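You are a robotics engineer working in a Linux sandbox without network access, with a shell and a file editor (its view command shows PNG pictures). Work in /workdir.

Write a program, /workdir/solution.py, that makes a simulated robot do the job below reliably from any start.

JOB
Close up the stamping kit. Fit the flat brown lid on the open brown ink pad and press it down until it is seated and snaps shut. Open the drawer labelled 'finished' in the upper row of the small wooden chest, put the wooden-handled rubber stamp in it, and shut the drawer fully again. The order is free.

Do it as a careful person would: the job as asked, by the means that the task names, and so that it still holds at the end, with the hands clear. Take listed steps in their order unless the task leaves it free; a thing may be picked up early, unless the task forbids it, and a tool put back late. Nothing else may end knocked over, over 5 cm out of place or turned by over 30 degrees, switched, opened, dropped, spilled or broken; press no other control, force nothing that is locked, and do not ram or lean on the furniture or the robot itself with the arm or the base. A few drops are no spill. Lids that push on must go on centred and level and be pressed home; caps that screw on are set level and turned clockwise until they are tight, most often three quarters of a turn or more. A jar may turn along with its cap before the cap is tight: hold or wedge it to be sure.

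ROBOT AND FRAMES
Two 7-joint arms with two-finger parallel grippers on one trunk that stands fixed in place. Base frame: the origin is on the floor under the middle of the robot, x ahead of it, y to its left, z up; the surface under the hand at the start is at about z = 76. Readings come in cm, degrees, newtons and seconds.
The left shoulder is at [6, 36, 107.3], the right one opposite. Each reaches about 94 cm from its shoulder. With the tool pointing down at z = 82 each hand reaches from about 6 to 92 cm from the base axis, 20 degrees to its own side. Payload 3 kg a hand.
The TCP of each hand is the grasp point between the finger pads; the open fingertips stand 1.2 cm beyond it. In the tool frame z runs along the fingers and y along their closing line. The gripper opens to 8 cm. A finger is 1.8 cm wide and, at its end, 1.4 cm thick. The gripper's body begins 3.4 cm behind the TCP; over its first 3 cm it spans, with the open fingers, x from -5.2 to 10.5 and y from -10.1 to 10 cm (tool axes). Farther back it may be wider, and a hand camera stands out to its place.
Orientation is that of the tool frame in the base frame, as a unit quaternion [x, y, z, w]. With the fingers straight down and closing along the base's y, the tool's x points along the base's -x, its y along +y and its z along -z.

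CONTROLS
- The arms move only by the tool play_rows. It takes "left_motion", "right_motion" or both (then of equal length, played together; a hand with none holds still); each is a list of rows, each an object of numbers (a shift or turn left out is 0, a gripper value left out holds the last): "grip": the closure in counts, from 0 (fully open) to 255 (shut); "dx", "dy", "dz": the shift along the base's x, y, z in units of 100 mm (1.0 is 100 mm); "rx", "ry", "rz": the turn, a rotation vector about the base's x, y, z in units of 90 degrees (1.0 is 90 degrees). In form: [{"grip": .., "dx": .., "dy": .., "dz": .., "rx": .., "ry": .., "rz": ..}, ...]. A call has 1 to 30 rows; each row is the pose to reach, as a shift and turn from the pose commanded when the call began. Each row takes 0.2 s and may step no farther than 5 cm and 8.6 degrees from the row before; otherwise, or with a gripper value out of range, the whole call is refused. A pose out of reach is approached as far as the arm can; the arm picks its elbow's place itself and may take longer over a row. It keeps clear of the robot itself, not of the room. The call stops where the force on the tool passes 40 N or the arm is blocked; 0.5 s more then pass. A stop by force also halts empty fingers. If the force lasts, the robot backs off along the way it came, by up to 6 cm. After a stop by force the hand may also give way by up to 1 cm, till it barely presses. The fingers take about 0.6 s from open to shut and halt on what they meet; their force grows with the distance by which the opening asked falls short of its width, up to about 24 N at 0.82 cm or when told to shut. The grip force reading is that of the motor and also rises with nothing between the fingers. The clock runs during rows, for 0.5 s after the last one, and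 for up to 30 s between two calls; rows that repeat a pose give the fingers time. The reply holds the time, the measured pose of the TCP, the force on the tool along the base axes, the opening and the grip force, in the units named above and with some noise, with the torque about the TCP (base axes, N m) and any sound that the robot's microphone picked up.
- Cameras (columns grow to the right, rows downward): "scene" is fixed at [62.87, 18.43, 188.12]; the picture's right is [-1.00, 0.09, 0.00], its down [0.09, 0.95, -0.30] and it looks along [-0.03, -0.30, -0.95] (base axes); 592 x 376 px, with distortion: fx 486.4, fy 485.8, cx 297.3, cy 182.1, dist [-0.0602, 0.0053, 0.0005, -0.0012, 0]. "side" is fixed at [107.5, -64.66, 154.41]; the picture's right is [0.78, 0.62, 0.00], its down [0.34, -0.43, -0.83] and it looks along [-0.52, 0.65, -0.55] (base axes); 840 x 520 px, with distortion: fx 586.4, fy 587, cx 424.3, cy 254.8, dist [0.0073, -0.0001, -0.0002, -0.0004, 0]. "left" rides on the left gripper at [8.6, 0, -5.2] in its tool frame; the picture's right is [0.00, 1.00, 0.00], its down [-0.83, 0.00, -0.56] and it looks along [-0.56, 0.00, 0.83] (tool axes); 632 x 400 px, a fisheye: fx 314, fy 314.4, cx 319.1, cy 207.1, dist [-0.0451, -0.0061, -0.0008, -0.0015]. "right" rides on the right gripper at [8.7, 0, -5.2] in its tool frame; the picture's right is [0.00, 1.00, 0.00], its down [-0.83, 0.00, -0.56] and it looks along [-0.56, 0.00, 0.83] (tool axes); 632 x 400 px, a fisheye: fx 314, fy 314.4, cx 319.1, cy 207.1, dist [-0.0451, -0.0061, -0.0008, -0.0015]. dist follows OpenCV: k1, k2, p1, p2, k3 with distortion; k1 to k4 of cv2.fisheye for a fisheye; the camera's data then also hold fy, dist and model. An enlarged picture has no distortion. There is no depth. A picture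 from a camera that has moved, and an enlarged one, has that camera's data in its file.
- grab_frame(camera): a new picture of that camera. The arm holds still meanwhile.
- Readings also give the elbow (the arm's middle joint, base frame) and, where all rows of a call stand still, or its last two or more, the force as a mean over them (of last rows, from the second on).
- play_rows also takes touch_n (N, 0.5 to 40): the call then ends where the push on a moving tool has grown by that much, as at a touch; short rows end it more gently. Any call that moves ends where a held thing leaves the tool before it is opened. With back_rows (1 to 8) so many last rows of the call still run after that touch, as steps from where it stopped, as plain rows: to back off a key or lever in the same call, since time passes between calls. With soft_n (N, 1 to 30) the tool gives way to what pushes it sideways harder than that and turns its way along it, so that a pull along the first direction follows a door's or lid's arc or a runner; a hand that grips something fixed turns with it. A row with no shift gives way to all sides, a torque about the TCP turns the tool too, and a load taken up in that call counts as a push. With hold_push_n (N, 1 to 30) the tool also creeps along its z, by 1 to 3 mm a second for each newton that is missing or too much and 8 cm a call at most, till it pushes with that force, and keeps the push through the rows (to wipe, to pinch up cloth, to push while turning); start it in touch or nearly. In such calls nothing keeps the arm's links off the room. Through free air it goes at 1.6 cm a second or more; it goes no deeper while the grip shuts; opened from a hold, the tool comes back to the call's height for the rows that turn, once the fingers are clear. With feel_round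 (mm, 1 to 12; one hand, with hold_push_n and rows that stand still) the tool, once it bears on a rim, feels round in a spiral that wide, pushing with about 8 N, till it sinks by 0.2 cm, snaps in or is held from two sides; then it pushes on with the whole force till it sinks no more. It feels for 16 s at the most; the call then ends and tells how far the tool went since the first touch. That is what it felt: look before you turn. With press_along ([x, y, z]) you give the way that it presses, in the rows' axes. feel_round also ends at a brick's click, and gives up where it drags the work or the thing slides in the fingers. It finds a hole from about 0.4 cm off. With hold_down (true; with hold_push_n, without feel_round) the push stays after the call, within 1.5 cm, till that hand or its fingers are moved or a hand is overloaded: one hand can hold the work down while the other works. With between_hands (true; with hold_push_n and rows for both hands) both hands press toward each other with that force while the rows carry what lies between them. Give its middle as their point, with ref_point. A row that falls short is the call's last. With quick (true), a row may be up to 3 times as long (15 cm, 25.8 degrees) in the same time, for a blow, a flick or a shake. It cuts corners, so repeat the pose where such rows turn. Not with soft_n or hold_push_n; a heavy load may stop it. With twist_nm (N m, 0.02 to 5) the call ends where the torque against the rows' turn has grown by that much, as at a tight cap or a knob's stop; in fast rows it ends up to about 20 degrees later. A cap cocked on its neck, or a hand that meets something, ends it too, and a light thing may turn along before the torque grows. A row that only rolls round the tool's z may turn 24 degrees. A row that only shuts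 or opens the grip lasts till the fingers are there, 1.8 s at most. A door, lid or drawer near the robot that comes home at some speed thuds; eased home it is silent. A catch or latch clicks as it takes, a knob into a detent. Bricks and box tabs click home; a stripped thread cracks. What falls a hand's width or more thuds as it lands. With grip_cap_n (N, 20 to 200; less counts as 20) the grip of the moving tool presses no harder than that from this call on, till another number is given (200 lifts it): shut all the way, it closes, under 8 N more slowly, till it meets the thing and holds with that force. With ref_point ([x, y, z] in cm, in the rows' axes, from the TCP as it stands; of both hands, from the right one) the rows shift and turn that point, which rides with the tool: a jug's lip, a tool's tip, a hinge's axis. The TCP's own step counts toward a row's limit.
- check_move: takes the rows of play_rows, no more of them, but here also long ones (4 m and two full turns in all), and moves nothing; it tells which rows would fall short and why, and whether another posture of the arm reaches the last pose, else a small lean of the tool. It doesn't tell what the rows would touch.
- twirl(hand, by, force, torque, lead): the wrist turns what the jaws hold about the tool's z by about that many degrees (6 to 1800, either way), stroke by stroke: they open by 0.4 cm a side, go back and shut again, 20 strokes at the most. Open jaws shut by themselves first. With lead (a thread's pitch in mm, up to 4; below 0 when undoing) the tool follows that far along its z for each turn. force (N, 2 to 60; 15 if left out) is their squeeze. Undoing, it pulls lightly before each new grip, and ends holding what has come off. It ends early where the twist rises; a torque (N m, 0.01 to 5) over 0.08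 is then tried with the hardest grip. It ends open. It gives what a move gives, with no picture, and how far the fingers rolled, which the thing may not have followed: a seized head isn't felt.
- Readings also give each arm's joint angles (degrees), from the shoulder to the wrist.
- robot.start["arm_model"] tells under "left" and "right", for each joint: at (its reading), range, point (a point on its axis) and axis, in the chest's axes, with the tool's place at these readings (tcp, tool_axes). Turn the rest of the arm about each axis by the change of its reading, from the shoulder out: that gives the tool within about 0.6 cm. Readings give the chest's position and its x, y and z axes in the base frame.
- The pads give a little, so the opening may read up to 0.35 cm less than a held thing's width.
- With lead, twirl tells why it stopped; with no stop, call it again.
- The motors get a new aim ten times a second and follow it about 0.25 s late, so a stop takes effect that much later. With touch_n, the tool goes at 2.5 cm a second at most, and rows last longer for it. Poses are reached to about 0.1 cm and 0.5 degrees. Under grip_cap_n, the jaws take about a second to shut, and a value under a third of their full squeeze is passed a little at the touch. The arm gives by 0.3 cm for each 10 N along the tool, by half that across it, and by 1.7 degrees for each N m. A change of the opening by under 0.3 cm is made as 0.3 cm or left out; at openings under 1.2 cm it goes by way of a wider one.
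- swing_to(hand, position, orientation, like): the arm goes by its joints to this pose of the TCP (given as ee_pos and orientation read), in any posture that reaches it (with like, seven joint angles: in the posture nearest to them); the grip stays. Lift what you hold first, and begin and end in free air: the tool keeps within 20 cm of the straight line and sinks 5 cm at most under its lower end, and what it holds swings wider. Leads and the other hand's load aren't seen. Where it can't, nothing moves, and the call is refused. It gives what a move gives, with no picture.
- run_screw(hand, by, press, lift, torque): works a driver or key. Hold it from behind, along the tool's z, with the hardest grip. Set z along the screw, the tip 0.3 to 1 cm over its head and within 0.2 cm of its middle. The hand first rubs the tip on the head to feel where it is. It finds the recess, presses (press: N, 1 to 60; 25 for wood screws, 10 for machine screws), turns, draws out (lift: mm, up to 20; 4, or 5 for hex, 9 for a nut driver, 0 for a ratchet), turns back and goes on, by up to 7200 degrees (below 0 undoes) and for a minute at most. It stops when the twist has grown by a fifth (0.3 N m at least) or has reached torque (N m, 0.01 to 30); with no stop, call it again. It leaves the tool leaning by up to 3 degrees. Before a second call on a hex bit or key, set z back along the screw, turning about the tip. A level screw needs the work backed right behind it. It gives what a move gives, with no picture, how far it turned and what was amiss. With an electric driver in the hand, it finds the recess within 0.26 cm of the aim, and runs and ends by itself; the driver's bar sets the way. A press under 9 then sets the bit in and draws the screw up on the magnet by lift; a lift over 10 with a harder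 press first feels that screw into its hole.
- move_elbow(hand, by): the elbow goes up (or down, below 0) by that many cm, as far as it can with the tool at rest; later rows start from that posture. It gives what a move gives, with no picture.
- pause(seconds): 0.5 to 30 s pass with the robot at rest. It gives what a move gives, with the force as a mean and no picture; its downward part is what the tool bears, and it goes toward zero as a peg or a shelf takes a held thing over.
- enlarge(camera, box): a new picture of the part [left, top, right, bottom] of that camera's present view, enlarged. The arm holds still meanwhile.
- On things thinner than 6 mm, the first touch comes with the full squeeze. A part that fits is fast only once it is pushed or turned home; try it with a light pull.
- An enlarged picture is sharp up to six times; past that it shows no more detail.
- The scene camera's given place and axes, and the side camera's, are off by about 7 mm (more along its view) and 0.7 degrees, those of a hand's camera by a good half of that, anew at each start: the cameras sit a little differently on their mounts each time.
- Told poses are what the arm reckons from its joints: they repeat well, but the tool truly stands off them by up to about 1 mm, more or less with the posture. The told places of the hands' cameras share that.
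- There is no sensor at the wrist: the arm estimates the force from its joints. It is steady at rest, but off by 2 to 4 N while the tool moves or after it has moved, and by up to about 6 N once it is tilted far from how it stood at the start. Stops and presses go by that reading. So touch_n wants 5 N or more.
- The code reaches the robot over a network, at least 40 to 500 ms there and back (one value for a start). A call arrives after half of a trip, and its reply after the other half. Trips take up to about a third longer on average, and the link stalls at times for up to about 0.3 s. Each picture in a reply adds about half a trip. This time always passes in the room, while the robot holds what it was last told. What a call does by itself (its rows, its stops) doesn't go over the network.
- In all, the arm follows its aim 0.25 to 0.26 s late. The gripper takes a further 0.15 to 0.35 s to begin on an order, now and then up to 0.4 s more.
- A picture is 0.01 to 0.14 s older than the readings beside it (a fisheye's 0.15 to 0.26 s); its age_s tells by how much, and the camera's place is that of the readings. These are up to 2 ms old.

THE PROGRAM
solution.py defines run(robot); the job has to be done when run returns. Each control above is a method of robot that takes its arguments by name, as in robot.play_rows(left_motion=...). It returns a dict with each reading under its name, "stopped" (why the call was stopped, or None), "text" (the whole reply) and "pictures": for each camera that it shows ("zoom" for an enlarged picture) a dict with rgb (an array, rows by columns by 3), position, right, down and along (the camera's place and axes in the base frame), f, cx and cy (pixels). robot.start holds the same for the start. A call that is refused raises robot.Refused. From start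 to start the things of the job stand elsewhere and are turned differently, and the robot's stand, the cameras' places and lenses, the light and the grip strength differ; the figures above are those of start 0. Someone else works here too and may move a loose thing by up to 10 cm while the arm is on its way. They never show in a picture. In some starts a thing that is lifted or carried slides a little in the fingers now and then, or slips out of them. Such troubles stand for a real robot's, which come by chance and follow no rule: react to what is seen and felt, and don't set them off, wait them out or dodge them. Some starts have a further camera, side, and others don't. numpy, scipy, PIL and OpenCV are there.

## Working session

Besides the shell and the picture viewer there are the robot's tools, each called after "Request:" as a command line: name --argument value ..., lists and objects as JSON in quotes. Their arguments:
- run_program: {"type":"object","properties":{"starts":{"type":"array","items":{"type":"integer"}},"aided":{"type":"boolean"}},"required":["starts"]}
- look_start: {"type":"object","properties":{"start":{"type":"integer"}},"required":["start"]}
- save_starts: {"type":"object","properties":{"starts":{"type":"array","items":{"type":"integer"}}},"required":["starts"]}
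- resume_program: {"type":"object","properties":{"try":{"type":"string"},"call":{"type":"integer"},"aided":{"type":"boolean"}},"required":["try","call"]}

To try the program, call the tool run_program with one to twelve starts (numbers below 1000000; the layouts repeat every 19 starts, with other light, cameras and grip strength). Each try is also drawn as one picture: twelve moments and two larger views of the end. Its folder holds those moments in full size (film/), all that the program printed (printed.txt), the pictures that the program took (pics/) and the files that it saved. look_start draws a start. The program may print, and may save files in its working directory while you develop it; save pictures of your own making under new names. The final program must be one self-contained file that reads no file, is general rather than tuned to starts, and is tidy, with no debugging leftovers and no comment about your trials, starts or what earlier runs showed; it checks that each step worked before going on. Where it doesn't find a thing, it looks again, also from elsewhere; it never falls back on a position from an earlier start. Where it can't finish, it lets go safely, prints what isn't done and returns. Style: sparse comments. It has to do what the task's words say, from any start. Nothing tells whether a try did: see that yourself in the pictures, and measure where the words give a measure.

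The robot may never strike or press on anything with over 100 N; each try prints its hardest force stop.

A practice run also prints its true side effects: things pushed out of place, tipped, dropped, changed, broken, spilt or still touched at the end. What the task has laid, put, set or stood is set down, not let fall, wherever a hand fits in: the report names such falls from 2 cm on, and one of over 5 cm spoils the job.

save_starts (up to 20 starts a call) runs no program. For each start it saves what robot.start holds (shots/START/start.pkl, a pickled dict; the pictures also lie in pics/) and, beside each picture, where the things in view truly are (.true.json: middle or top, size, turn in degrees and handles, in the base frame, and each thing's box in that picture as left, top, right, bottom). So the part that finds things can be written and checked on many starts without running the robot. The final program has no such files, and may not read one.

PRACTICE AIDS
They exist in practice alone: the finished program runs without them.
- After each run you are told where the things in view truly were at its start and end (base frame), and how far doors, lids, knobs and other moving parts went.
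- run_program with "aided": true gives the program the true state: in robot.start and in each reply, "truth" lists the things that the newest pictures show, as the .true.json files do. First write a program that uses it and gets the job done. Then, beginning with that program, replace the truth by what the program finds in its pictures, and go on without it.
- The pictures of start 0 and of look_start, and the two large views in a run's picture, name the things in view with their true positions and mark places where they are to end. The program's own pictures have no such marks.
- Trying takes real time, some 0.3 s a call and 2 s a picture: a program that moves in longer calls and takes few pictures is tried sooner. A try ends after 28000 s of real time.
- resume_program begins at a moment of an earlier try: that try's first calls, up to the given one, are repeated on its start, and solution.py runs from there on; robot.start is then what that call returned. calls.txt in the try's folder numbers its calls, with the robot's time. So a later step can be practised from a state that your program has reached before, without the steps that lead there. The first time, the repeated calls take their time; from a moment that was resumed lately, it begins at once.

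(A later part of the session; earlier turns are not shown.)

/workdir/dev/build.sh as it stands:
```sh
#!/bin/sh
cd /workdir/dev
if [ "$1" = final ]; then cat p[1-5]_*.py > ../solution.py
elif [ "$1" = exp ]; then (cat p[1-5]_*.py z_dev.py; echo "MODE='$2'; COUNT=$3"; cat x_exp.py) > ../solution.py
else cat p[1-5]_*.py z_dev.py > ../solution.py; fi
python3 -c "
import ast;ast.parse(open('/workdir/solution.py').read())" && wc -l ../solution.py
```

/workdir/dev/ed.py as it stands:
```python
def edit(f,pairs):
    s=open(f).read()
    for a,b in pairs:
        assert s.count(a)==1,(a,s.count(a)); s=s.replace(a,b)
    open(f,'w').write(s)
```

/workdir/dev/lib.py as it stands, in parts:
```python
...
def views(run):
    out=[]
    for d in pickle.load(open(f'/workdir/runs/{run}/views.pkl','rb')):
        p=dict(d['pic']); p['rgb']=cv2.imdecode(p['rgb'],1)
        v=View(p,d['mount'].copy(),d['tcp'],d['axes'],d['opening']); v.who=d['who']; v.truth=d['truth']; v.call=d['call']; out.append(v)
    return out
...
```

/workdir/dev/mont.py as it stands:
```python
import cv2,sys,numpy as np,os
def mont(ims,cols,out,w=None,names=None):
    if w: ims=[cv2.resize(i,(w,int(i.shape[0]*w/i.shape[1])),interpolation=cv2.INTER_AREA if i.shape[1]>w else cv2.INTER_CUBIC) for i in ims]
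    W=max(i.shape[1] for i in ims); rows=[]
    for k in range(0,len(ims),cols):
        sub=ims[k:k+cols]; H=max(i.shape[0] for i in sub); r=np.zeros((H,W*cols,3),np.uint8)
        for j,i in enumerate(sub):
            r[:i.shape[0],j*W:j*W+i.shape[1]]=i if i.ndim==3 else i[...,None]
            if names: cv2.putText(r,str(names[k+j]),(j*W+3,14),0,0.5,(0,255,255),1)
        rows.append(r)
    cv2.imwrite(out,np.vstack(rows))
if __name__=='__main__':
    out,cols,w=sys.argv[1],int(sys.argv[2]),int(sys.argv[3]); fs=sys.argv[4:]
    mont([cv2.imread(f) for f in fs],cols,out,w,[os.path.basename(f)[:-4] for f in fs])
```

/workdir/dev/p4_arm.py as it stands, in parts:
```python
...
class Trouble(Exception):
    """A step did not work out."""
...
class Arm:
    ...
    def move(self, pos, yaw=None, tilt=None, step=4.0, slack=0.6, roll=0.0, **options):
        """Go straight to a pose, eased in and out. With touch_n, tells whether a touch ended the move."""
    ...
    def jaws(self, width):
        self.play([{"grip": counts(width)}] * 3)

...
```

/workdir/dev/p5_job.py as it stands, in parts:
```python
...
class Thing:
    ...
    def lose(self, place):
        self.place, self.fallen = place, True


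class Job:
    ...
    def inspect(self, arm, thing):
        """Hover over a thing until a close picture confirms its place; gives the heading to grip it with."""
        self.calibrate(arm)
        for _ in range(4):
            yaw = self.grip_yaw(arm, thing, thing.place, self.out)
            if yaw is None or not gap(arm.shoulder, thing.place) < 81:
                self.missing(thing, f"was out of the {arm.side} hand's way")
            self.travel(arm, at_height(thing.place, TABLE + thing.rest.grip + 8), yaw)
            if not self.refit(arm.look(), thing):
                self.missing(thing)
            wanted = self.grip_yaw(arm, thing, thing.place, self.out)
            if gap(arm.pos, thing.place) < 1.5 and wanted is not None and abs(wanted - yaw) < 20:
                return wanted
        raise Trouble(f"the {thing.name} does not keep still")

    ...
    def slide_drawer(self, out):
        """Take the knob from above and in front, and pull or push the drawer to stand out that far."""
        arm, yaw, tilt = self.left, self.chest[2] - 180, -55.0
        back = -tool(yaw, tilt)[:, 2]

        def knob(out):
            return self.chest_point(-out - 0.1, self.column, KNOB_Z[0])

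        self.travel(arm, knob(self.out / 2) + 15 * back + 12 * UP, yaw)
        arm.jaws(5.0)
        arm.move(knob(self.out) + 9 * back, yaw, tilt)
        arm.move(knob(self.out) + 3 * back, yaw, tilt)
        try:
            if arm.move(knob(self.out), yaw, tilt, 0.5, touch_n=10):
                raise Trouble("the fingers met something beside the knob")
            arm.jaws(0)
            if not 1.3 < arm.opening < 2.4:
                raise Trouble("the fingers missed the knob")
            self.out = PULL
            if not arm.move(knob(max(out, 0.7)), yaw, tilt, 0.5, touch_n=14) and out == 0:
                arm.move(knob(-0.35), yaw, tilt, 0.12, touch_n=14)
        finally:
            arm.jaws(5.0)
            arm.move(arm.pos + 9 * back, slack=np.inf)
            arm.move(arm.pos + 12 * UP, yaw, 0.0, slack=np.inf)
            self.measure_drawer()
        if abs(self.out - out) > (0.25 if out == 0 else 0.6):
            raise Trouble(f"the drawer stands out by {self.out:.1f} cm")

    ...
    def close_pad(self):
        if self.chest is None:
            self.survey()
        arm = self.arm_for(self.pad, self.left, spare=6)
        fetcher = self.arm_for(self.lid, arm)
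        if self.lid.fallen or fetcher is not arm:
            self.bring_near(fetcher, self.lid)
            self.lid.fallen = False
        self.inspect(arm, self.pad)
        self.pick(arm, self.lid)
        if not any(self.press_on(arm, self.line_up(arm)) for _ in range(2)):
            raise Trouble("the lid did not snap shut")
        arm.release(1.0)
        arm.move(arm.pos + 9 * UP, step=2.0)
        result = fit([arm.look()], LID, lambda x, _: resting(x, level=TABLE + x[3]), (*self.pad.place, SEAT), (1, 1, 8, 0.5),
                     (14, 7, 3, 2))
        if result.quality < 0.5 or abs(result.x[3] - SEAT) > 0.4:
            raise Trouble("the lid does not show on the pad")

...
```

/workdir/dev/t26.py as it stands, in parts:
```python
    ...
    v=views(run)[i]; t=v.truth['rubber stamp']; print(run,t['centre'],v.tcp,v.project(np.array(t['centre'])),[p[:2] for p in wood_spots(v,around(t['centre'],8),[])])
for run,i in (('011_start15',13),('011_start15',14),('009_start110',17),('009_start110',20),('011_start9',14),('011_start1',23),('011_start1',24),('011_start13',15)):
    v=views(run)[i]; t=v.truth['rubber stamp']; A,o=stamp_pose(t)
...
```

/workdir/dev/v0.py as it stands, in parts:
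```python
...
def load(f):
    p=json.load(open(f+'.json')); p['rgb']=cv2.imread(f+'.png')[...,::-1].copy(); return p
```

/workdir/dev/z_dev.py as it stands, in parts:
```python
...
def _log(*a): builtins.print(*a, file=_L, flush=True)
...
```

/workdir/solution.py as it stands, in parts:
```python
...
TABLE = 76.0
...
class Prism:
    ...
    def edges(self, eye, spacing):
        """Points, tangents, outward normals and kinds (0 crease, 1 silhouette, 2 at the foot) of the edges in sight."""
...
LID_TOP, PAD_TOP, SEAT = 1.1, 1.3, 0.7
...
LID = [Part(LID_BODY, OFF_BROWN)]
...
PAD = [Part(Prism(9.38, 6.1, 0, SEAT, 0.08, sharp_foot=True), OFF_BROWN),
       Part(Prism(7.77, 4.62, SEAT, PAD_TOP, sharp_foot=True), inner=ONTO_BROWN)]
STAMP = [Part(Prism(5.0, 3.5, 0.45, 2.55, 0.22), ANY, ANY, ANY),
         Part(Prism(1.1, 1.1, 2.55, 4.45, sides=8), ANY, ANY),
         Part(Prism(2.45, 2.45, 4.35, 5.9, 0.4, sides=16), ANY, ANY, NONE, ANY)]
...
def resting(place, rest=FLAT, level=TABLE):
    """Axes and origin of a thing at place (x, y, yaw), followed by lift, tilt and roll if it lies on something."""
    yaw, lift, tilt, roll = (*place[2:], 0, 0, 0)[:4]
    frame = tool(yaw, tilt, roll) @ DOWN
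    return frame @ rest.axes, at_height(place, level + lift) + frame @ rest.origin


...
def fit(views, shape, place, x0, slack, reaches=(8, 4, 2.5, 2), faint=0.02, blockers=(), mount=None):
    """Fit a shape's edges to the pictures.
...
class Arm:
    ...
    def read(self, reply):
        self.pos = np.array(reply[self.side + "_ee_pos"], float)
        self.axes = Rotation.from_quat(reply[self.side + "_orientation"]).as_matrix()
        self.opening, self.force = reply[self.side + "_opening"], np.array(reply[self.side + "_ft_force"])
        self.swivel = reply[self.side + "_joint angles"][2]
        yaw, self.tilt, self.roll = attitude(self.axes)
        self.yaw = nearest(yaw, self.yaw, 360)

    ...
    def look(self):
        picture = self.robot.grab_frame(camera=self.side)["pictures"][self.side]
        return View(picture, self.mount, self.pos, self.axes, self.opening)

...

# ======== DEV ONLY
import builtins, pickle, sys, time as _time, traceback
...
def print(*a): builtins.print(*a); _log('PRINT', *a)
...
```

```bash
cd /workdir; diff <(sed -n '1,/^# -* the job/p' runs/009_start100/solution.py) <(sed -n '1,/^# -* the job/p' solution.py) | grep -v '^---' | head -190 | cut -c1-170 | sed -n '45,150p'
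```

```text
>         facing = self.normals @ eye > self.limits - self.rounding * (np.arange(n + 2) <= n + (not self.sharp_foot))
>         silhouette = facing[faces[0]] != facing[faces[1]]
>         shown = silhouette | (facing[faces[0]] & ~(is_post & (n > 4)))
>         count = shown * np.maximum(1, np.rint(np.linalg.norm(runs, axis=1) / spacing).astype(int))
>         k = np.repeat(np.arange(3 * n), count)
>         share = (np.cumsum(count)[k] - np.arange(len(k)) - 0.5) / count[k]
>         points, along = starts[k] + share[:, None] * runs[k], unit(runs[k])
>         across = unit(np.cross(points - eye, along))
>         across *= np.sign(((points - (self.low + self.high).mean(0) / 2) * across).sum(1, keepdims=True) + 1e-9)
>         one, other = (self.normals[f[k]] for f in faces)
>         bulge = np.where((is_foot & self.sharp_foot)[k, None], one, np.where(silhouette[k, None], across, unit(one + other)))
>         return np.c_[points + self.rounding * bulge, along, across, (silhouette * (1 + is_foot))[k]]
147a146
> RUBBER = [Part(Prism(4.7, 3.2, 0, 0.45), ANY, ANY, NONE, ANY)]
153c152
< LYING = (Rest(turn("zy", 90, 90), (-1.5, 0, 1.75), 3.4, 5.0, 360), Rest(turn("y", 90), (-1.5, 0, 2.5), 4.8, 3.5, 360))
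> LYING = (Rest(turn("zy", 90, 90), (-1.8, 0, 1.75), 3.4, 5.0, 360), Rest(turn("y", 90), (-1.8, 0, 2.5), 4.8, 3.5, 360))
157,159c156,159
<     """Axes and origin of a thing that rests at place (x, y, yaw)."""
<     frame = turn("z", place[2])
<     return frame @ rest.axes, at_height(place, level) + frame @ rest.origin
>     """Axes and origin of a thing at place (x, y, yaw), followed by lift, tilt and roll if it lies on something."""
>     yaw, lift, tilt, roll = (*place[2:], 0, 0, 0)[:4]
>     frame = tool(yaw, tilt, roll) @ DOWN
>     return frame @ rest.axes, at_height(place, level + lift) + frame @ rest.origin
221a222,230
>     @cached_property
>     def stamp_colours(self):
>         """How far each pixel has the hue of wood, judged by the table's, and of red rubber, each from 0 to 1."""
>         hues = self.channels[self.channels[..., 0] > 3.5][:, 1:]
>         count, *bins = np.histogram2d(*hues.T, bins=np.arange(-0.2, 1.0, 0.01))
>         table = [b[k] for b, k in zip(bins, np.unravel_index(blur(count, 1.5).argmax(), count.shape))]
>         red, yellow = (self.channels[..., 1:] - table).transpose(2, 0, 1)
>         return np.float32(np.clip(np.dstack([yellow - np.maximum(red, 0) + 0.14, red - 0.3]) / 0.07, 0, 1))
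> 
347a357,361
> def average(image, mask):
>     """The mean under a mask, centred on each cell in turn."""
>     return cv2.filter2D(image.astype(np.float32), -1, np.float32(mask / mask.sum()), borderType=cv2.BORDER_CONSTANT)
> 
> 
352c366
<     brown = np.where(seen, 3 * plan[..., 1] - 0.7 * plan[..., 0], 0).astype(np.float32)
>     brown = np.where(seen, 3 * plan[..., 1] - 0.7 * plan[..., 0], 0)
361,363d374
<     def convolve(image, kernel):
<         return cv2.filter2D(image, -1, kernel.astype(np.float32), borderType=cv2.BORDER_CONSTANT)
< 
368,369c379,380
<         steps = np.sort([convolve(brown, inside / inside.sum() - outside / outside.sum()) for inside, outside in sides], 0)
<         whole = convolve(seen.astype(np.float32), sides.sum((0, 1)) / sides.sum()) > 0.97
>         steps = np.sort([average(brown, inside) - average(brown, outside) for inside, outside in sides], 0)
>         whole = average(seen, sides.any((0, 1))) > 0.97
385,387c396,399
< def wood_spots(view, area, level, blockers):
<     """Places where wood shows edges in more than one direction."""
<     plan, points, seen = plan_view(view, area, level + 2.5, 0.25, blockers)
> def find_fallen_lid(view, area, blockers):
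>     """Lid-sized rectangles that are brown throughout, also on top of the pad."""
>     cell = 0.25
>     plan, points, seen = plan_view(view, area, TABLE + 1.5, cell, blockers)
390,394c402,418
<     colour = blur(plan, 1.5)
<     table = np.percentile(colour[seen], 60, axis=0)
<     wood = seen & (np.abs(colour[..., 1] - table[1]) < 0.08) & (colour[..., 2] - table[2] > -0.09)
<     wood = cv2.erode(wood.astype(np.uint8), np.ones((3, 3))).astype(np.float32)
<     field = view.sample(view.project(points), view.edge_field) * wood[..., None]
>     redness = np.clip((plan[..., 1] - np.percentile(plan[seen][:, 1], 40)) / 0.1 - 0.5, 0, 1)
>     grid = np.dstack(np.mgrid[-28:29, -28:29]) * cell
>     yaws, scores = np.arange(0, 180, 7.5), []
>     for yaw in yaws:
>         out = distance_to(grid, (0, 0, yaw), (4.5, 2.9))
>         scores.append(average(redness * seen, out == 0) - average(np.where(seen, redness, 1), (out > 0.3) & (out < 1.6)))
>     best = np.max(scores, 0)
>     return [Sighting(float(best[ij]), np.array([*points[ij][:2], yaws[np.argmax(scores, 0)[ij]]]), FLAT)
>             for ij in peaks(best, 21, 0.5, 3)]
> 
> 
> def wood_spots(view, area, blockers):
>     """Places, seen steeply enough, where wood shows edges in more than one direction."""
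>     _, points, seen = plan_view(view, area, TABLE + 2.5, 0.25, blockers)
>     uv = view.project(points)
>     wood = cv2.erode(seen * view.sample(uv, view.stamp_colours).max(2), np.ones((3, 3)))
>     field = view.sample(uv, view.edge_field) * wood[..., None]
396c420
<     return [points[ij] for ij in peaks(spread, 15, 0.03, 12)]
>     return [points[ij] for ij in peaks(spread * (unit(view.told - points)[..., 2] > 0.45), 21, 0.03, 12)]
408a433,452
> def stamp_shape(rest):
>     return STAMP if rest is STANDING else STAMP + RUBBER
> 
> 
> def stamp_scores(view, place, rest, level, blockers, shifts=((0, 0),)):
>     """How well the stamp's block, and its handle and rubber, show at this place, for each shift in the picture."""
>     points, uv, normal, _ = view.edge_samples(stamp_shape(rest), *resting(place, rest, level), 0.4, blockers)
>     if len(uv) < 45:
>         return np.zeros(len(shifts))
>     weight = 1 / np.exp(-np.square(uv[:, None] - uv).sum(2) / 16).sum(1)
>     uv = uv + np.array(shifts)[:, None]
>     doubled = np.c_[normal[:, 0] ** 2 - normal[:, 1] ** 2, 2 * normal[:, 0] * normal[:, 1]]
>     agree = (view.sample(uv, view.edge_field) * doubled).sum(2)
>     wood, red = view.sample(uv - 3 * normal, view.stamp_colours).transpose(2, 0, 1)
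>     agree = (agree + 0.5) * np.where(points[:, 2] < 0.2, red, np.maximum(wood, red)) - 0.5
>     on_block = weight * (np.abs(points[:, 2] - 1.4) < 1.2)
>     block, others = (agree @ w / (w.sum() + 0.03 * weight.sum()) for w in (on_block, weight - on_block))
>     return (block + others + np.minimum(block, others)) / 3
```

```bash
cd /workdir/dev; python3 - <<'E'
from ed import edit
edit('p5_job.py',[("""        result = fit([arm.look()], LID, lambda x, _: resting(x, level=TABLE + x[3]), (*self.pad.place, SEAT), (1, 1, 8, 0.5),
                     (14, 7, 3, 2))
""","""        result = fit([arm.look()], LID, self.lid.pose, (*self.pad.place, SEAT), (1, 1, 8, 0.5), (14, 7, 3, 2))
""")])
E
cat > t29.py <<'E'
from lib import *
old={}; exec(open('/workdir/runs/009_start100/solution.py').read().split('# ======== DEV')[0],old)
for eye in ([10,3,20.],[-12,-9,8.],[1,1,15]):
    for a,b in zip(STAMP+LID+PAD,old['STAMP']+old['LID']+old['PAD']):
        e1,e2=a.prism.edges(np.array(eye,float),.3),b.prism.edges(np.array(eye,float),.3)
        d=np.abs(e1[:,None]-e2[None]).max(2).min(1).max(); print(len(e1),len(e2),'%.3f'%d,end=' | ')
    print()
for run in ('009_start110','012_start110'):
    V=[v for v in views(run) if v.who.startswith('calibrate')]
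    m=np.zeros(6)
    for v in V: v.mount=m
    print(fit(V,LID,lambda x,_:resting(x),(55,4.8,90),(2,2,10),(22,12,6,3,2),mount=m),m,[v.tcp for v in V][-1], V[0].rgb.mean())
E
python3 t29.py
```

```text
93 93 0.000 | 24 24 0.000 | 28 28 0.000 | 156 156 0.000 | 159 159 0.000 | 129 129 0.000 | 
93 93 0.000 | 24 24 0.000 | 28 28 0.000 | 156 156 0.000 | 159 159 0.000 | 129 129 0.000 | 
50 50 0.000 | 24 24 0.000 | 24 24 0.000 | 98 98 0.000 | 102 102 0.000 | 82 82 0.000 | 
Fit(x=array([55.02,  4.82, 89.88]), quality=0.991869918699187) [ 0.48 -0.08 -0.37  0.03 -0.23 -0.28] [54.98  4.82 86.94] 123.12986550632911
Fit(x=array([55.03,  4.84, 89.72]), quality=0.9310344827586207) [ 0.47 -0.04 -0.36  0.09 -0.17 -0.1 ] [55.04  4.84 87.04] 123.10057621308017
```

```bash
cd /workdir/dev; python3 - <<'E'
from ed import edit
edit('p5_job.py',[("""            if not arm.move(knob(max(out, 0.7)), yaw, tilt, 0.5, touch_n=14) and out == 0:
                arm.move(knob(-0.35), yaw, tilt, 0.12, touch_n=14)
""","""            if not arm.move(knob(max(out, 0.6)), yaw, tilt, 0.5, touch_n=14) and out == 0:
                arm.jaws(5.0)
                arm.move(knob(-1.1), yaw, tilt, 0.15, slack=np.inf, touch_n=8)
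"""),
('''"""Take the knob from above and in front, and pull or push the drawer to stand out that far."""''',
 '''"""Move the drawer by its knob to stand out that far; the open fingertips push it home."""''')])
E
cat > x_exp.py <<'E'

# ======== EXPERIMENT: let go of the load at random moments, in the ordinary flow
_play0=Arm.play; _left={'stamp':COUNT if MODE!='lid' else 0,'lid':COUNT if MODE=='lid' else (1 if MODE=='both' else 0)}; _rng=[None]
def _truth(n):
    t=_T.get(n,{}); return np.array([*t.get('centre',[0,0,0]),t.get('yaw',0),t.get('tilt',0)])
def _play(s,rows,**o):
    if _rng[0] is None: _rng[0]=np.random.default_rng(int(abs(s.robot.start['left_ee_pos'][0])*100)+7)
    r=_rng[0]
    if s.load and _left[s.load.name] and not o and 'dx' in rows[0] and len(rows)>5 and r.random()<(.25 if rows[-1]['dz']<.7 and s.pos[2]<95 else .6):
        _left[s.load.name]-=1; k=int(r.integers(2,len(rows)-1)); t=s.load; s.load=None
        _play0(s,rows[:k]+[{**x,'grip':0} for x in rows[k:k+3]]); s.jaws(8)
        t.lose(np.array([*s.pos[:2],s.yaw])); _log('EXP drop',t.name,s.pos); raise Trouble(f'EXP drop {t.name} {s.pos.round()}')
    return _play0(s,rows,**o)
Arm.play=_play
E
./build.sh exp stamp 3
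```

```text
1155 ../solution.py
```

Request:
run_program --starts '[1,3,4,5,7,9,13,15]' --aided true

```text
start 1: the program ran to its end; ended at 335 s after 165 calls; force stops 0; side effects: none; picture: runs/013_start1/film.png
truly, at the start (base frame, cm): dye ink pad middle [49.4, -2.5, 76.6], turned 159.0 degrees; finished drawer middle [90.1, 8.7, 89.1], slid to 0.0 (shut 0.0, open 12.0); rubber stamp middle [65.6, -15.8, 78.9], turned 65.0 degrees
truly, at the end (base frame, cm): dye ink pad middle [49.4, -2.5, 76.6], turned 159.0 degrees; finished drawer middle [90.8, 8.5, 89.1], slid to -0.0 (shut 0.0, open 12.0); rubber stamp middle [90.0, 8.5, 90.1], turned 92.0 degrees
truly, parts that move: finished drawer slides from 0 (shut) to 120 (open) mm: 0 at the start, 0 to 117.9 on the way, -0 at the end; magnets drawer slides from 0 (shut) to 120 (open) mm: 0 at the start, 0 to 0 on the way, 0 at the end; circles drawer slides from 0 (shut) to 120 (open) mm: 0 at the start, 0 to 0 on the way, 0 at the end; domes drawer slides from 0 (shut) to 120 (open) mm: 0 at the start, 0 to 0 on the way, 0 at the end; rings drawer slides from 0 (shut) to 120 (open) mm: 0 at the start, 0 to 0.3 on the way, 0.3 at the end; caps drawer slides from 0 (shut) to 120 (open) mm: 0 at the start, 0 to 0 on the way, 0 at the end
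putting the stamp in the drawer: EXP drop stamp [57.  9. 98.]
putting the stamp in the drawer: EXP drop stamp [ 57.   9. 101.]

start 3: the program ran to its end; ended at 399 s after 167 calls; force stops 0; side effects: none; picture: runs/013_start3/film.png
truly, at the start (base frame, cm): dye ink pad middle [43.9, -21.3, 76.6], turned -81.0 degrees; finished drawer middle [80.1, 13.7, 89.1], slid to 0.0 (shut 0.0, open 12.0); rubber stamp middle [44.9, -3.8, 78.9], turned -95.0 degrees
truly, at the end (base frame, cm): dye ink pad middle [43.9, -21.3, 76.6], turned -81.0 degrees; finished drawer middle [80.4, 13.6, 89.1], slid to -0.0 (shut 0.0, open 12.0); rubber stamp middle [86.4, 15.9, 88.9], turned 88.0 degrees
truly, parts that move: finished drawer slides from 0 (shut) to 120 (open) mm: 0 at the start, 0 to 116.7 on the way, -0 at the end; circles drawer slides from 0 (shut) to 120 (open) mm: 0 at the start, 0 to 0 on the way, 0 at the end; rings drawer slides from 0 (shut) to 120 (open) mm: 0 at the start, 0 to 0.2 on the way, 0.2 at the end; magnets drawer slides from 0 (shut) to 120 (open) mm: 0 at the start, 0 to 0 on the way, -0 at the end; domes drawer slides from 0 (shut) to 120 (open) mm: 0 at the start, 0 to 0 on the way, 0 at the end; caps drawer slides from 0 (shut) to 120 (open) mm: 0 at the start, 0 to 0.1 on the way, 0 at the end
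putting the stamp in the drawer: EXP drop stamp [ 65.  12. 104.]
putting the stamp in the drawer: the stamp was not where it had been seen

start 4: the program ran to its end; ended at 310 s after 149 calls; force stops 0; side effects: none; picture: runs/013_start4/film.png
truly, at the start (base frame, cm): dye ink pad middle [46.1, -12.3, 76.6], turned -24.0 degrees; finished drawer middle [85.1, 13.7, 89.1], slid to 0.0 (shut 0.0, open 12.0); rubber stamp middle [50.4, -24.6, 78.9], turned -127.0 degrees
truly, at the end (base frame, cm): dye ink pad middle [46.2, -12.2, 76.6], turned -24.0 degrees; finished drawer middle [85.2, 13.6, 89.1], slid to -0.0 (shut 0.0, open 12.0); rubber stamp middle [84.4, 13.6, 90.1], turned -89.0 degrees
truly, parts that move: finished drawer slides from 0 (shut) to 120 (open) mm: 0 at the start, 0 to 117.6 on the way, -0 at the end; circles drawer slides from 0 (shut) to 120 (open) mm: 0 at the start, 0 to 0 on the way, 0 at the end; magnets drawer slides from 0 (shut) to 120 (open) mm: 0 at the start, 0 to 0 on the way, 0 at the end; domes drawer slides from 0 (shut) to 120 (open) mm: 0 at the start, 0 to 0 on the way, 0 at the end; rings drawer slides from 0 (shut) to 120 (open) mm: 0 at the start, 0 to 0.2 on the way, 0.2 at the end; caps drawer slides from 0 (shut) to 120 (open) mm: 0 at the start, 0 to 0.1 on the way, 0.1 at the end
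putting the stamp in the drawer: EXP drop stamp [61. -6. 86.]
putting the stamp in the drawer: EXP drop stamp [60. -7. 86.]
putting the stamp in the drawer: EXP drop stamp [60. -7. 86.]

start 5: the program ran to its end; ended at 854 s after 280 calls; force stops 0; side effects: none; picture: runs/013_start5/film.png
truly, at the start (base frame, cm): dye ink pad middle [41.0, -7.1, 76.6], turned 75.0 degrees; finished drawer middle [80.1, 8.7, 89.1], slid to 0.0 (shut 0.0, open 12.0); rubber stamp middle [40.5, -20.9, 78.9], turned -90.0 degrees
truly, at the end (base frame, cm): dye ink pad middle [41.0, -7.1, 76.6], turned 75.0 degrees; finished drawer middle [80.2, 8.7, 89.1], slid to -0.0 (shut 0.0, open 12.0); rubber stamp middle [78.7, 8.8, 88.9], turned -92.0 degrees
truly, parts that move: finished drawer slides from 0 (shut) to 120 (open) mm: 0 at the start, 0 to 117 on the way, -0 at the end; circles drawer slides from 0 (shut) to 120 (open) mm: 0 at the start, 0 to 0 on the way, 0 at the end; rings drawer slides from 0 (shut) to 120 (open) mm: 0 at the start, 0 to 0 on the way, 0 at the end; magnets drawer slides from 0 (shut) to 120 (open) mm: 0 at the start, 0 to 0 on the way, 0 at the end; domes drawer slides from 0 (shut) to 120 (open) mm: 0 at the start, 0 to 0 on the way, 0 at the end; caps drawer slides from 0 (shut) to 120 (open) mm: 0 at the start, 0 to 0 on the way, 0 at the end
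putting the stamp in the drawer: EXP drop stamp [ 52.  -8. 101.]
putting the stamp in the drawer: EXP drop stamp [ 59. -10. 102.]
putting the stamp in the drawer: the stamp was not where it had been seen
putting the stamp in the drawer: EXP drop stamp [ 52.  -9. 102.]
putting the stamp in the drawer: the stamp does not show in the drawer
putting the stamp in the drawer: the stamp was not where it had been seen
putting the stamp in the drawer: the stamp was not where it had been seen
putting the stamp in the drawer: the stamp was not where it had been seen
NOT DONE: putting the stamp in the drawer

start 7: the program ran to its end; ended at 223 s after 98 calls; force stops 0; side effects: none; picture: runs/013_start7/film.png
truly, at the start (base frame, cm): dye ink pad middle [55.8, -8.9, 76.6], turned 116.0 degrees; finished drawer middle [90.1, 3.7, 89.1], slid to 0.0 (shut 0.0, open 12.0); rubber stamp middle [44.6, -25.8, 78.9], turned 158.0 degrees; finished drawer tray top [91.4, 3.7, 87.1], turned -90.0 degrees
truly, at the end (base frame, cm): dye ink pad middle [55.9, -9.0, 76.6], turned 116.0 degrees; finished drawer middle [90.3, 3.6, 89.1], slid to -0.0 (shut 0.0, open 12.0); rubber stamp middle [88.4, 2.8, 90.1], turned -94.0 degrees
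truly, parts that move: finished drawer slides from 0 (shut) to 120 (open) mm: 0 at the start, 0 to 117.1 on the way, -0 at the end; magnets drawer slides from 0 (shut) to 120 (open) mm: 0 at the start, 0 to 0 on the way, 0 at the end; circles drawer slides from 0 (shut) to 120 (open) mm: 0 at the start, 0 to 0 on the way, 0 at the end; domes drawer slides from 0 (shut) to 120 (open) mm: 0 at the start, 0 to 0 on the way, 0 at the end; rings drawer slides from 0 (shut) to 120 (open) mm: 0 at the start, 0 to 0 on the way, 0 at the end; caps drawer slides from 0 (shut) to 120 (open) mm: 0 at the start, 0 to 0 on the way, 0 at the end
putting the stamp in the drawer: EXP drop stamp [ 78.   4. 104.]

start 9: the program ran to its end; ended at 338 s after 155 calls; force stops 0; side effects: none; picture: runs/013_start9/film.png
truly, at the start (base frame, cm): dye ink pad middle [47.2, -16.4, 76.6], turned 92.0 degrees; finished drawer middle [85.1, 13.7, 89.1], slid to 0.0 (shut 0.0, open 12.0); rubber stamp middle [41.0, -1.1, 78.9], turned 66.0 degrees
truly, at the end (base frame, cm): dye ink pad middle [47.1, -16.4, 76.6], turned 92.0 degrees; finished drawer middle [85.3, 13.6, 89.1], slid to -0.0 (shut 0.0, open 12.0); rubber stamp middle [84.5, 13.4, 90.1], turned 90.0 degrees
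truly, parts that move: finished drawer slides from 0 (shut) to 120 (open) mm: 0 at the start, 0 to 118.2 on the way, -0 at the end; circles drawer slides from 0 (shut) to 120 (open) mm: 0 at the start, 0 to 0 on the way, 0 at the end; magnets drawer slides from 0 (shut) to 120 (open) mm: 0 at the start, 0 to 0 on the way, 0 at the end; domes drawer slides from 0 (shut) to 120 (open) mm: 0 at the start, 0 to 0 on the way, 0 at the end; rings drawer slides from 0 (shut) to 120 (open) mm: 0 at the start, 0 to 0.2 on the way, 0.2 at the end; caps drawer slides from 0 (shut) to 120 (open) mm: 0 at the start, 0 to 0.1 on the way, 0.1 at the end
putting the stamp in the drawer: the stamp slipped out of the fingers
putting the stamp in the drawer: EXP drop stamp [52.  6. 99.]
putting the stamp in the drawer: EXP drop stamp [ 55.   6. 101.]
putting the stamp in the drawer: EXP drop stamp [ 72.  14. 104.]

start 13: the program ran to its end; ended at 227 s after 101 calls; force stops 0; side effects: none; picture: runs/013_start13/film.png
truly, at the start (base frame, cm): dye ink pad middle [46.1, 6.3, 76.6], turned 170.0 degrees; finished drawer middle [85.1, 8.7, 89.1], slid to 0.0 (shut 0.0, open 12.0); rubber stamp middle [53.2, -20.5, 78.9], turned -171.0 degrees
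truly, at the end (base frame, cm): dye ink pad middle [46.1, 6.3, 76.6], turned 170.0 degrees; finished drawer middle [85.2, 8.7, 89.1], slid to -0.0 (shut 0.0, open 12.0); rubber stamp middle [84.5, 8.7, 90.1], turned -95.0 degrees
truly, parts that move: finished drawer slides from 0 (shut) to 120 (open) mm: 0 at the start, 0 to 115.7 on the way, -0 at the end; circles drawer slides from 0 (shut) to 120 (open) mm: 0 at the start, 0 to 0 on the way, 0 at the end; magnets drawer slides from 0 (shut) to 120 (open) mm: 0 at the start, 0 to 0 on the way, 0 at the end; domes drawer slides from 0 (shut) to 120 (open) mm: 0 at the start, 0 to 0 on the way, 0 at the end; rings drawer slides from 0 (shut) to 120 (open) mm: 0 at the start, 0 to 0.2 on the way, 0.2 at the end; caps drawer slides from 0 (shut) to 120 (open) mm: 0 at the start, 0 to 0.2 on the way, 0.2 at the end

start 15: the program ran to its end; ended at 373 s after 186 calls; force stops 0; side effects: none; picture: runs/013_start15/film.png
truly, at the start (base frame, cm): dye ink pad middle [47.1, -8.1, 76.6], turned 26.0 degrees; finished drawer middle [80.1, 3.7, 89.1], slid to 0.0 (shut 0.0, open 12.0); rubber stamp middle [46.9, -21.1, 78.9], turned -87.0 degrees
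truly, at the end (base frame, cm): dye ink pad middle [47.2, -7.9, 76.6], turned 26.0 degrees; finished drawer middle [80.2, 3.6, 89.1], slid to -0.0 (shut 0.0, open 12.0); rubber stamp middle [79.2, 3.6, 90.1], turned -90.0 degrees
truly, parts that move: finished drawer slides from 0 (shut) to 120 (open) mm: 0 at the start, 0 to 118.6 on the way, -0 at the end; circles drawer slides from 0 (shut) to 120 (open) mm: 0 at the start, 0 to 0 on the way, 0 at the end; rings drawer slides from 0 (shut) to 120 (open) mm: 0 at the start, 0 to 0.1 on the way, 0.1 at the end; magnets drawer slides from 0 (shut) to 120 (open) mm: 0 at the start, 0 to 0.1 on the way, 0.1 at the end; domes drawer slides from 0 (shut) to 120 (open) mm: 0 at the start, 0 to 0 on the way, 0 at the end; caps drawer slides from 0 (shut) to 120 (open) mm: 0 at the start, 0 to 0.1 on the way, 0.1 at the end
putting the stamp in the drawer: EXP drop stamp [ 47. -21.  86.]
putting the stamp in the drawer: EXP drop stamp [ 52. -15.  86.]
putting the stamp in the drawer: EXP drop stamp [ 52. -14. 104.]
closing the ink pad: the lid slipped out of the fingers
```

```bash
cd /workdir; grep 'slide_drawer<shut' runs/013_start1/log.txt | grep '^#' | tail -7 | cut -c1-200; for s in 3 4 5 7 9 13 15; do grep "touch_n': 8" runs/013_start$s/log.txt | grep 'slide_drawer<shut' | cut -c1-200; done; for s in 3 5; do echo == $s; grep 'match_stamp\|find_stamps\|PRINT\|grab_frame stamp_in' runs/013_start$s/log.txt | awk '/match_stamp/{split($3,a,"["); if(a[1]>m)m=a[1]; next} {if(m)print "   in-drawer best",m; m=0; print}' | cut -c1-170 | tail -42; done
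```

```text
#128 t260 slide_drawer<shut_drawer l [67.8   8.55 91.12] yaw -180.1 z [ 0.82 -0.  ] F [-0.9 -2.6  1.2] op 4.96 0.0 q [45, 29, -24, 110, -120, 14, -35]   
#129 t262 slide_drawer<shut_drawer l [70.24  8.66 89.4 ] yaw -179.6 z [0.82 0.  ] F [-1.  -3.   0.2] op 4.96 0.0 q [43, 34, -23, 105, -120, 13, -35] {'touch_n': 10}  
#131 t269 slide_drawer<shut_drawer l [80.4   8.68 89.41] yaw -179.7 z [0.82 0.  ] F [-3.7 -2.   1. ] op 1.92 19.9 q [36, 49, -25, 84, -96, 4, -58] {'touch_n': 14}  
#132 t271 slide_drawer<shut_drawer l [81.32  8.69 89.38] yaw -179.7 z [0.82 0.  ] F [-4.  -2.8 -1.5] op 1.92 20.1 q [35, 50, -25, 81, -95, 4, -59] {'touch_n': 14}  
#134 t276 slide_drawer<shut_drawer l [82.74  8.47 89.41] yaw -179.7 z [0.82 0.  ] F [-1.9 -2.4  0. ] op 5.02 0.1 q [32, 52, -21, 79, -86, 5, -70] {'touch_n': 8} row 15 (left hand): TOUCH thud
#136 t279 slide_drawer<shut_drawer l [75.34  8.44 94.5 ] yaw -179.9 z [0.82 0.  ] F [-0.9 -2.   0.8] op 5.02 0.0 q [41, 36, -26, 97, -100, 7, -56]   
#137 t282 slide_drawer<shut_drawer l [ 75.33   8.51 106.54] yaw -180.0 z [0. 0.] F [0.4 0.1 0.2] op 5.02 0.1 q [10, 41, 19, 61, -13, 80, -153]   
#66 t154 slide_drawer<shut_drawer l [72.4  13.31 89.49] yaw -179.8 z [0.82 0.  ] F [-2.3 -2.3 -1.5] op 5.01 0.0 q [-11, 36, 32, 108, -128, 30, -55] {'touch_n': 8} row 13 (left hand): TOUCH thud
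#135 t332 slide_drawer<shut_drawer l [72.56 13.25 89.21] yaw -179.4 z [0.82 0.01] F [-2.1 -3.   0. ] op 5.01 0.0 q [14, 33, 4, 105, -126, 20, -43] {'touch_n': 8} row 13 (left hand): TOUCH thud
#116 t246 slide_drawer<shut_drawer l [77.39 13.37 89.45] yaw -180.3 z [ 0.82 -0.01] F [-2.8  0.8 -0.5] op 5.0 0.3 q [-3, 41, 22, 97, -123, 24, -59] {'touch_n': 8} row 14 (left hand): TOUCH thud
#247 t780 slide_drawer<shut_drawer l [72.31  8.88 89.32] yaw -180.0 z [ 0.82 -0.  ] F [-1.5 -0.9  2. ] op 5.0 0.1 q [9, 35, 15, 104, -121, 26, -51] {'touch_n': 8} row 13 (left hand): TOUCH thud
#67 t159 slide_drawer<shut_drawer l [82.28  3.5  89.35] yaw -180.0 z [0.82 0.  ] F [ 0.5 -2.  -0.6] op 5.02 0.0 q [26, 52, -6, 76, -89, 15, -74] {'touch_n': 8} row 12 (left hand): TOUCH thud
#121 t268 slide_drawer<shut_drawer l [77.39 13.55 89.22] yaw -179.9 z [0.82 0.  ] F [1.2 0.6 1.3] op 5.01 0.0 q [-2, 41, 21, 97, -123, 23, -59] {'touch_n': 8} row 13 (left hand): TOUCH thud
#68 t161 slide_drawer<shut_drawer l [77.23  8.64 89.3 ] yaw -180.1 z [ 0.82 -0.  ] F [0.9 0.9 1.5] op 4.99 0.0 q [12, 41, 9, 93, -115, 21, -58] {'touch_n': 8} row 11 (left hand): TOUCH thud
#118 t253 slide_drawer<shut_drawer l [72.23  3.46 89.41] yaw -180.2 z [ 0.82 -0.  ] F [ 2.1 -0.6  0.7] op 4.99 0.0 q [11, 38, 18, 100, -114, 30, -57] {'touch_n': 8} row 15 (left hand): TOUCH 
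== 3
      find_stamps sightings<search 0.40[44.42 -3.91 -4.  ]w2.45 0.17[ 44.75  50.41 164.  ]w2.45 0.15[68.66  3.84 84.  ]w2.45 2.4s
      find_stamps sightings<refit 0.75[44.92 -3.91 -4.  ]w2.45 0.75[44.92 -3.91 -4.  ]w2.45 0.22[ 30.67 -14.91 168.  ]w2.45 0.17[57.49 -8.83 -8.  ]w2.45 0.5s
      find_stamps sightings<refit 0.64[44.88 -3.95 -4.  ]w2.45 0.60[ 44.87  -3.96 176.  ]w2.45 0.16[37.04  5.63 48.  ]w2.45 0.4s
PRINT putting the stamp in the drawer: EXP drop stamp [ 65.  12. 104.]
#55 grab_frame stamp_in_drawer<stow_stamp view 14
   in-drawer best 0.26
      find_stamps sightings<refit none 1.7s
      find_stamps sightings<search 0.21[58.58 42.25 -4.  ]w2.45 0.19[ 70.42   6.34 164.  ]w2.45 0.19[ 62.27 -35.43  76.  ]w5.0 0.16[ 69.25 -33.    84.  ]w2.45 6.0s
      find_stamps sightings<search 0.42[ 34.67  20.49 152.  ]w5.0 0.24[ 65.57 -36.91   0.  ]w2.45 0.24[ 65.58 -36.92   0.  ]w2.45 0.17[ 68.34 -25.92  92.  ]w2.45 6.4s
PRINT putting the stamp in the drawer: the stamp was not where it had been seen
      find_stamps sightings<refit 0.41[ 34.16  20.74 148.  ]w5.0 0.40[ 34.18  20.75 148.  ]w5.0 0.19[23.76 11.92 88.  ]w2.45 0.17[33.42 36.49 36.  ]w2.45 2.8s
      find_stamps sightings<refit 0.28[ 34.18  20.68 148.  ]w5.0 0.26[ 34.2   20.85 152.  ]w5.0 0.20[ 28.35  17.26 168.  ]w2.45 0.16[24.6  12.76 12.  ]w2.45 2.4s
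#124 grab_frame stamp_in_drawer<stow_stamp view 23
== 5
      find_stamps sightings<search 0.17[ 63.25 -28.    92.  ]w2.45 0.17[ 72.82 -21.74  92.  ]w2.45 0.16[ 59.5  35.  172. ]w2.45 0.16[ 62.34 -46.75   0.  ]w2.45 5.6s
      find_stamps sightings<search 0.23[ 44.5   46.75 168.  ]w2.45 0.21[70.91 45.   76.  ]w2.45 0.19[34.84 40.32 -4.  ]w2.45 0.16[ 48.59  45.91 176.  ]w2.45 4.3s
      find_stamps sightings<search 0.25[30.5  22.68 -4.  ]w2.45 0.22[ 83.82  -6.6  164.  ]w5.0 0.18[ 27.   -28.25 168.  ]w2.45 4.1s
      find_stamps sightings<search 0.22[ 66.25 -47.25   0.  ]w2.45 0.16[ 63.75 -32.25   0.  ]w2.45 4.2s
      find_stamps sightings<search 0.26[ 61.75 -43.    96.  ]w2.45 0.24[ 64.08 -29.92  92.  ]w2.45 0.24[ 64.08 -29.91  92.  ]w2.45 0.23[ 70.92 -27.67  88.  ]w2.45 4.1s
      find_stamps sightings<search 0.29[34.33 40.33 -4.  ]w2.45 0.20[43.25 44.75 84.  ]w2.45 0.18[30.98  3.82  8.  ]w2.45 0.17[43.25 45.   88.  ]w2.45 4.2s
      find_stamps sightings<search 0.23[91.75  0.5  84.  ]w2.45 0.21[ 62.16 -36.99  88.  ]w2.45 0.21[ 62.17 -36.99  88.  ]w2.45 0.18[ 62.   -26.75  84.  ]w2.45 4.7s
      find_stamps sightings<refit 0.18[36.83 42.33 84.  ]w2.45 0.17[32.08 42.08  0.  ]w2.45 2.1s
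      find_stamps sightings<search 0.20[ 73.   40.5 132. ]w2.45 0.19[21.75 18.5   4.  ]w2.45 0.19[41.17 46.25 92.  ]w2.45 0.18[43.25 46.   84.  ]w2.45 4.2s
      find_stamps sightings<search 0.20[ 68.16 -42.   172.  ]w2.45 0.19[ 63.17 -39.58 168.  ]w2.45 0.18[ 76.5 -32.5 124. ]w2.45 0.18[ 63.25 -28.    96.  ]w2.45 4.5s
      find_stamps sightings<search 0.26[ 44.5   46.75 168.  ]w2.45 0.20[70.42 44.74 56.  ]w2.45 0.16[48.77 45.32 96.  ]w2.45 0.15[34.83 40.17 -4.  ]w2.45 4.4s
      find_stamps sightings<search 0.23[ 75.18 -51.09 256.  ]w5.0 0.17[41.51 36.15 -4.  ]w2.45 0.17[41.5  36.01 -4.  ]w2.45 4.1s
      find_stamps sightings<search 0.18[ 59.25 -34.5  168.  ]w2.45 4.1s
      find_stamps sightings<search 0.26[ 61.75 -41.    96.  ]w2.45 0.22[68.   7.5  0. ]w2.45 0.22[ 64.08 -29.92  92.  ]w2.45 0.21[ 66.25 -52.25  84.  ]w2.45 4.3s
      find_stamps sightings<search 0.19[30.92  3.77  8.  ]w2.45 0.17[43. 45. 84.]w2.45 0.17[41.   40.25  0.  ]w2.45 0.16[ 70.26  18.25 180.  ]w5.0 4.3s
      find_stamps sightings<search 0.23[91.75  0.   84.  ]w2.45 0.21[ 61.91 -37.16  92.  ]w2.45 0.21[ 61.91 -37.15  92.  ]w2.45 0.17[80.07 -6.75  4.  ]w2.45 4.5s
PRINT putting the stamp in the drawer: the stamp was not where it had been seen
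#183 grab_frame stamp_in_drawer<stow_stamp view 50
   in-drawer best 0.29
      find_stamps sightings<refit 0.24[30.75 31.   84.  ]w3.5 0.21[ 40.75  47.42 100.  ]w2.45 0.21[ 39.68  56.93 160.  ]w2.45 0.18[ 45.58  47.34 100.  ]w2.45 2.8s
      find_stamps sightings<search 0.28[34.5  43.75 84.  ]w2.45 0.22[62.75 48.    0.  ]w2.45 0.21[36.   46.75 96.  ]w2.45 0.19[ 26.42  23.09 144.  ]w2.45 4.9s
      find_stamps sightings<search 0.23[ 67.91 -32.42 176.  ]w2.45 0.21[ 67.58 -37.08   0.  ]w2.45 0.16[ 73.   -21.75  96.  ]w2.45 0.16[ 74.92 -22.16   8.  ]w2.45 5.1s
      find_stamps sightings<search 0.22[ 44.5   46.83 168.  ]w2.45 0.21[34.83 40.26 -4.  ]w2.45 0.17[69.08 44.92 92.  ]w2.45 0.16[54.25 49.   36.  ]w2.45 4.7s
      find_stamps sightings<search 0.18[ 75.   -50.77 260.  ]w5.0 0.17[ 27. -28. 168.]w2.45 0.17[ 36.48  35.74 172.  ]w2.45 0.16[ 83.98  -6.84 156.  ]w5.0 5.6s
      find_stamps sightings<search none 4.7s
      find_stamps sightings<search 0.22[ 61.67 -41.08  96.  ]w2.45 0.21[ 70.9  -30.08  88.  ]w2.45 0.21[ 66.41 -31.15  96.  ]w2.45 0.20[ 63.75 -30.    96.  ]w2.45 4.9s
      find_stamps sightings<search 0.30[34.01 40.65  4.  ]w2.45 0.22[43.26 45.17 84.  ]w2.45 0.22[43.25 45.25 84.  ]w2.45 0.22[ 23.25 -11.5    0.  ]w2.45 5.1s
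      find_stamps sightings<search 0.25[96.5   0.25 84.  ]w2.45 0.24[ 62.08 -36.92  88.  ]w2.45 0.24[ 62.08 -36.91  88.  ]w2.45 0.19[84.58 -4.25  4.  ]w2.45 5.2s
PRINT putting the stamp in the drawer: the stamp was not where it had been seen
#210 grab_frame stamp_in_drawer<stow_stamp view 60
   in-drawer best 0.30
      find_stamps sightings<refit 0.23[30.5 40.5  0. ]w2.45 0.23[40.83 45.42 92.  ]w2.45 0.22[47.34 46.26  0.  ]w2.45 0.19[33.25 45.25  0.  ]w2.45 4.5s
      find_stamps sightings<search 0.36[51.57 46.51 80.  ]w2.45 0.34[54.75 46.5  84.  ]w2.45 0.27[22.5  21.25 96.  ]w2.45 0.25[22.25 21.18  0.  ]w2.45 4.8s
      find_stamps sightings<search 0.22[ 63.25 -28.16  92.  ]w2.45 0.20[ 65.66 -25.83  92.  ]w2.45 0.19[ 65.75 -25.99 100.  ]w2.45 0.17[ 74.75 -26.25  96.  ]w2.45 4.7s
      find_stamps sightings<search 0.25[ 44.5   46.75 168.  ]w2.45 0.21[71.23 45.07 44.  ]w2.45 0.20[34.75 40.33 -4.  ]w2.45 0.19[54.75 49.    0.  ]w2.45 5.1s
      find_stamps sightings<search 0.26[34.   34.75  0.  ]w2.45 0.19[ 40.32  36.25 164.  ]w2.45 5.1s
      find_stamps sightings<search 0.16[ 59.25 -32.   168.  ]w2.45 5.2s
      find_stamps sightings<search 0.25[ 61.75 -43.17  92.  ]w2.45 0.24[ 61.75 -41.    96.  ]w2.45 0.22[ 70.98 -30.07  88.  ]w2.45 0.22[ 64.   -29.84  92.  ]w2.45 4.6s
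      find_stamps sightings<search 0.31[34.25 40.25  0.  ]w2.45 0.20[30.92  3.83  8.  ]w2.45 0.19[30.59  7.5   4.  ]w2.45 0.16[41.25 45.   84.  ]w2.45 4.8s
      find_stamps sightings<search 0.23[93.75  0.   84.  ]w2.45 0.19[ 60.43  37.9  172.  ]w2.45 0.18[ 60.42  37.66 172.  ]w2.45 0.17[84.5  -4.25  0.  ]w2.45 5.0s
PRINT putting the stamp in the drawer: the stamp was not where it had been seen
PRINT NOT DONE: putting the stamp in the drawer
```

```bash
cd /workdir/dev; cat > t30.py <<'E'
from lib import *
ims=[]
for run,i in [('013_start5',50),('013_start3',14),('013_start3',23),('012_start12',None),('009_start110',14),('013_start7',None)]:
    V=views(run); v=V[i] if i else [v for v in V if 'stamp_in' in v.who][-1]
    im=v.rgb[20:330,140:500,::-1]; im=np.clip(im*(220/np.percentile(im,98)),0,255).astype(np.uint8); ims.append(im.copy())
    print(run,v.tcp,v.truth.get('rubber stamp'))
cv2.imwrite('/workdir/tmp/a.png',np.vstack([np.hstack(ims[:3]),np.hstack(ims[3:])]))
E
python3 t30.py | cut -c1-200
```

```text
013_start5 [ 67.44   8.96 103.15] {'name': 'rubber stamp', 'centre': [66.9, 8.8, 88.9], 'size': [5.0, 3.5, 5.9], 'yaw': -92.0, 'tilt': 90, 'foot_top_z': [87.1, 90.6], 'handles': [[64.7, 8.9, 88.9]]}
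013_start3 [ 67.45  13.62 103.02] {'name': 'rubber stamp', 'centre': [33.2, 21.5, 77.7], 'size': [5.0, 3.5, 5.9], 'yaw': 59.0, 'tilt': 90, 'foot_top_z': [76.0, 79.5], 'handles': [[31.3, 22.6, 77.7]]}
013_start3 [ 68.38  13.43 103.08] {'name': 'rubber stamp', 'centre': [67.1, 13.4, 88.9], 'size': [5.0, 3.5, 5.9], 'yaw': 91.0, 'tilt': 90, 'foot_top_z': [87.1, 90.6], 'handles': [[64.9, 13.3, 88.9]]}
012_start12 [ 73.14   3.9  103.13] {'name': 'rubber stamp', 'centre': [74.2, 3.9, 89.6], 'size': [5.0, 3.5, 5.9], 'yaw': -1.0, 'tilt': 90, 'foot_top_z': [87.1, 92.1], 'handles': [[76.5, 3.9, 89.6]]}
009_start110 [ 67.41   3.45 103.12] {'name': 'rubber stamp', 'centre': [50.5, 4.2, 78.0], 'size': [5.0, 3.5, 5.9], 'yaw': -52.0, 'tilt': 84, 'foot_top_z': [76.0, 80.1], 'handles': [[52.3, 5.6, 78.3]]}
013_start7 [ 77.45   3.62 103.1 ] {'name': 'rubber stamp', 'centre': [76.6, 2.8, 90.1], 'size': [5.0, 3.5, 5.9], 'yaw': -94.0, 'tilt': 0, 'foot_top_z': [87.1, 93.0], 'handles': [[76.6, 2.8, 92.4]]}
```

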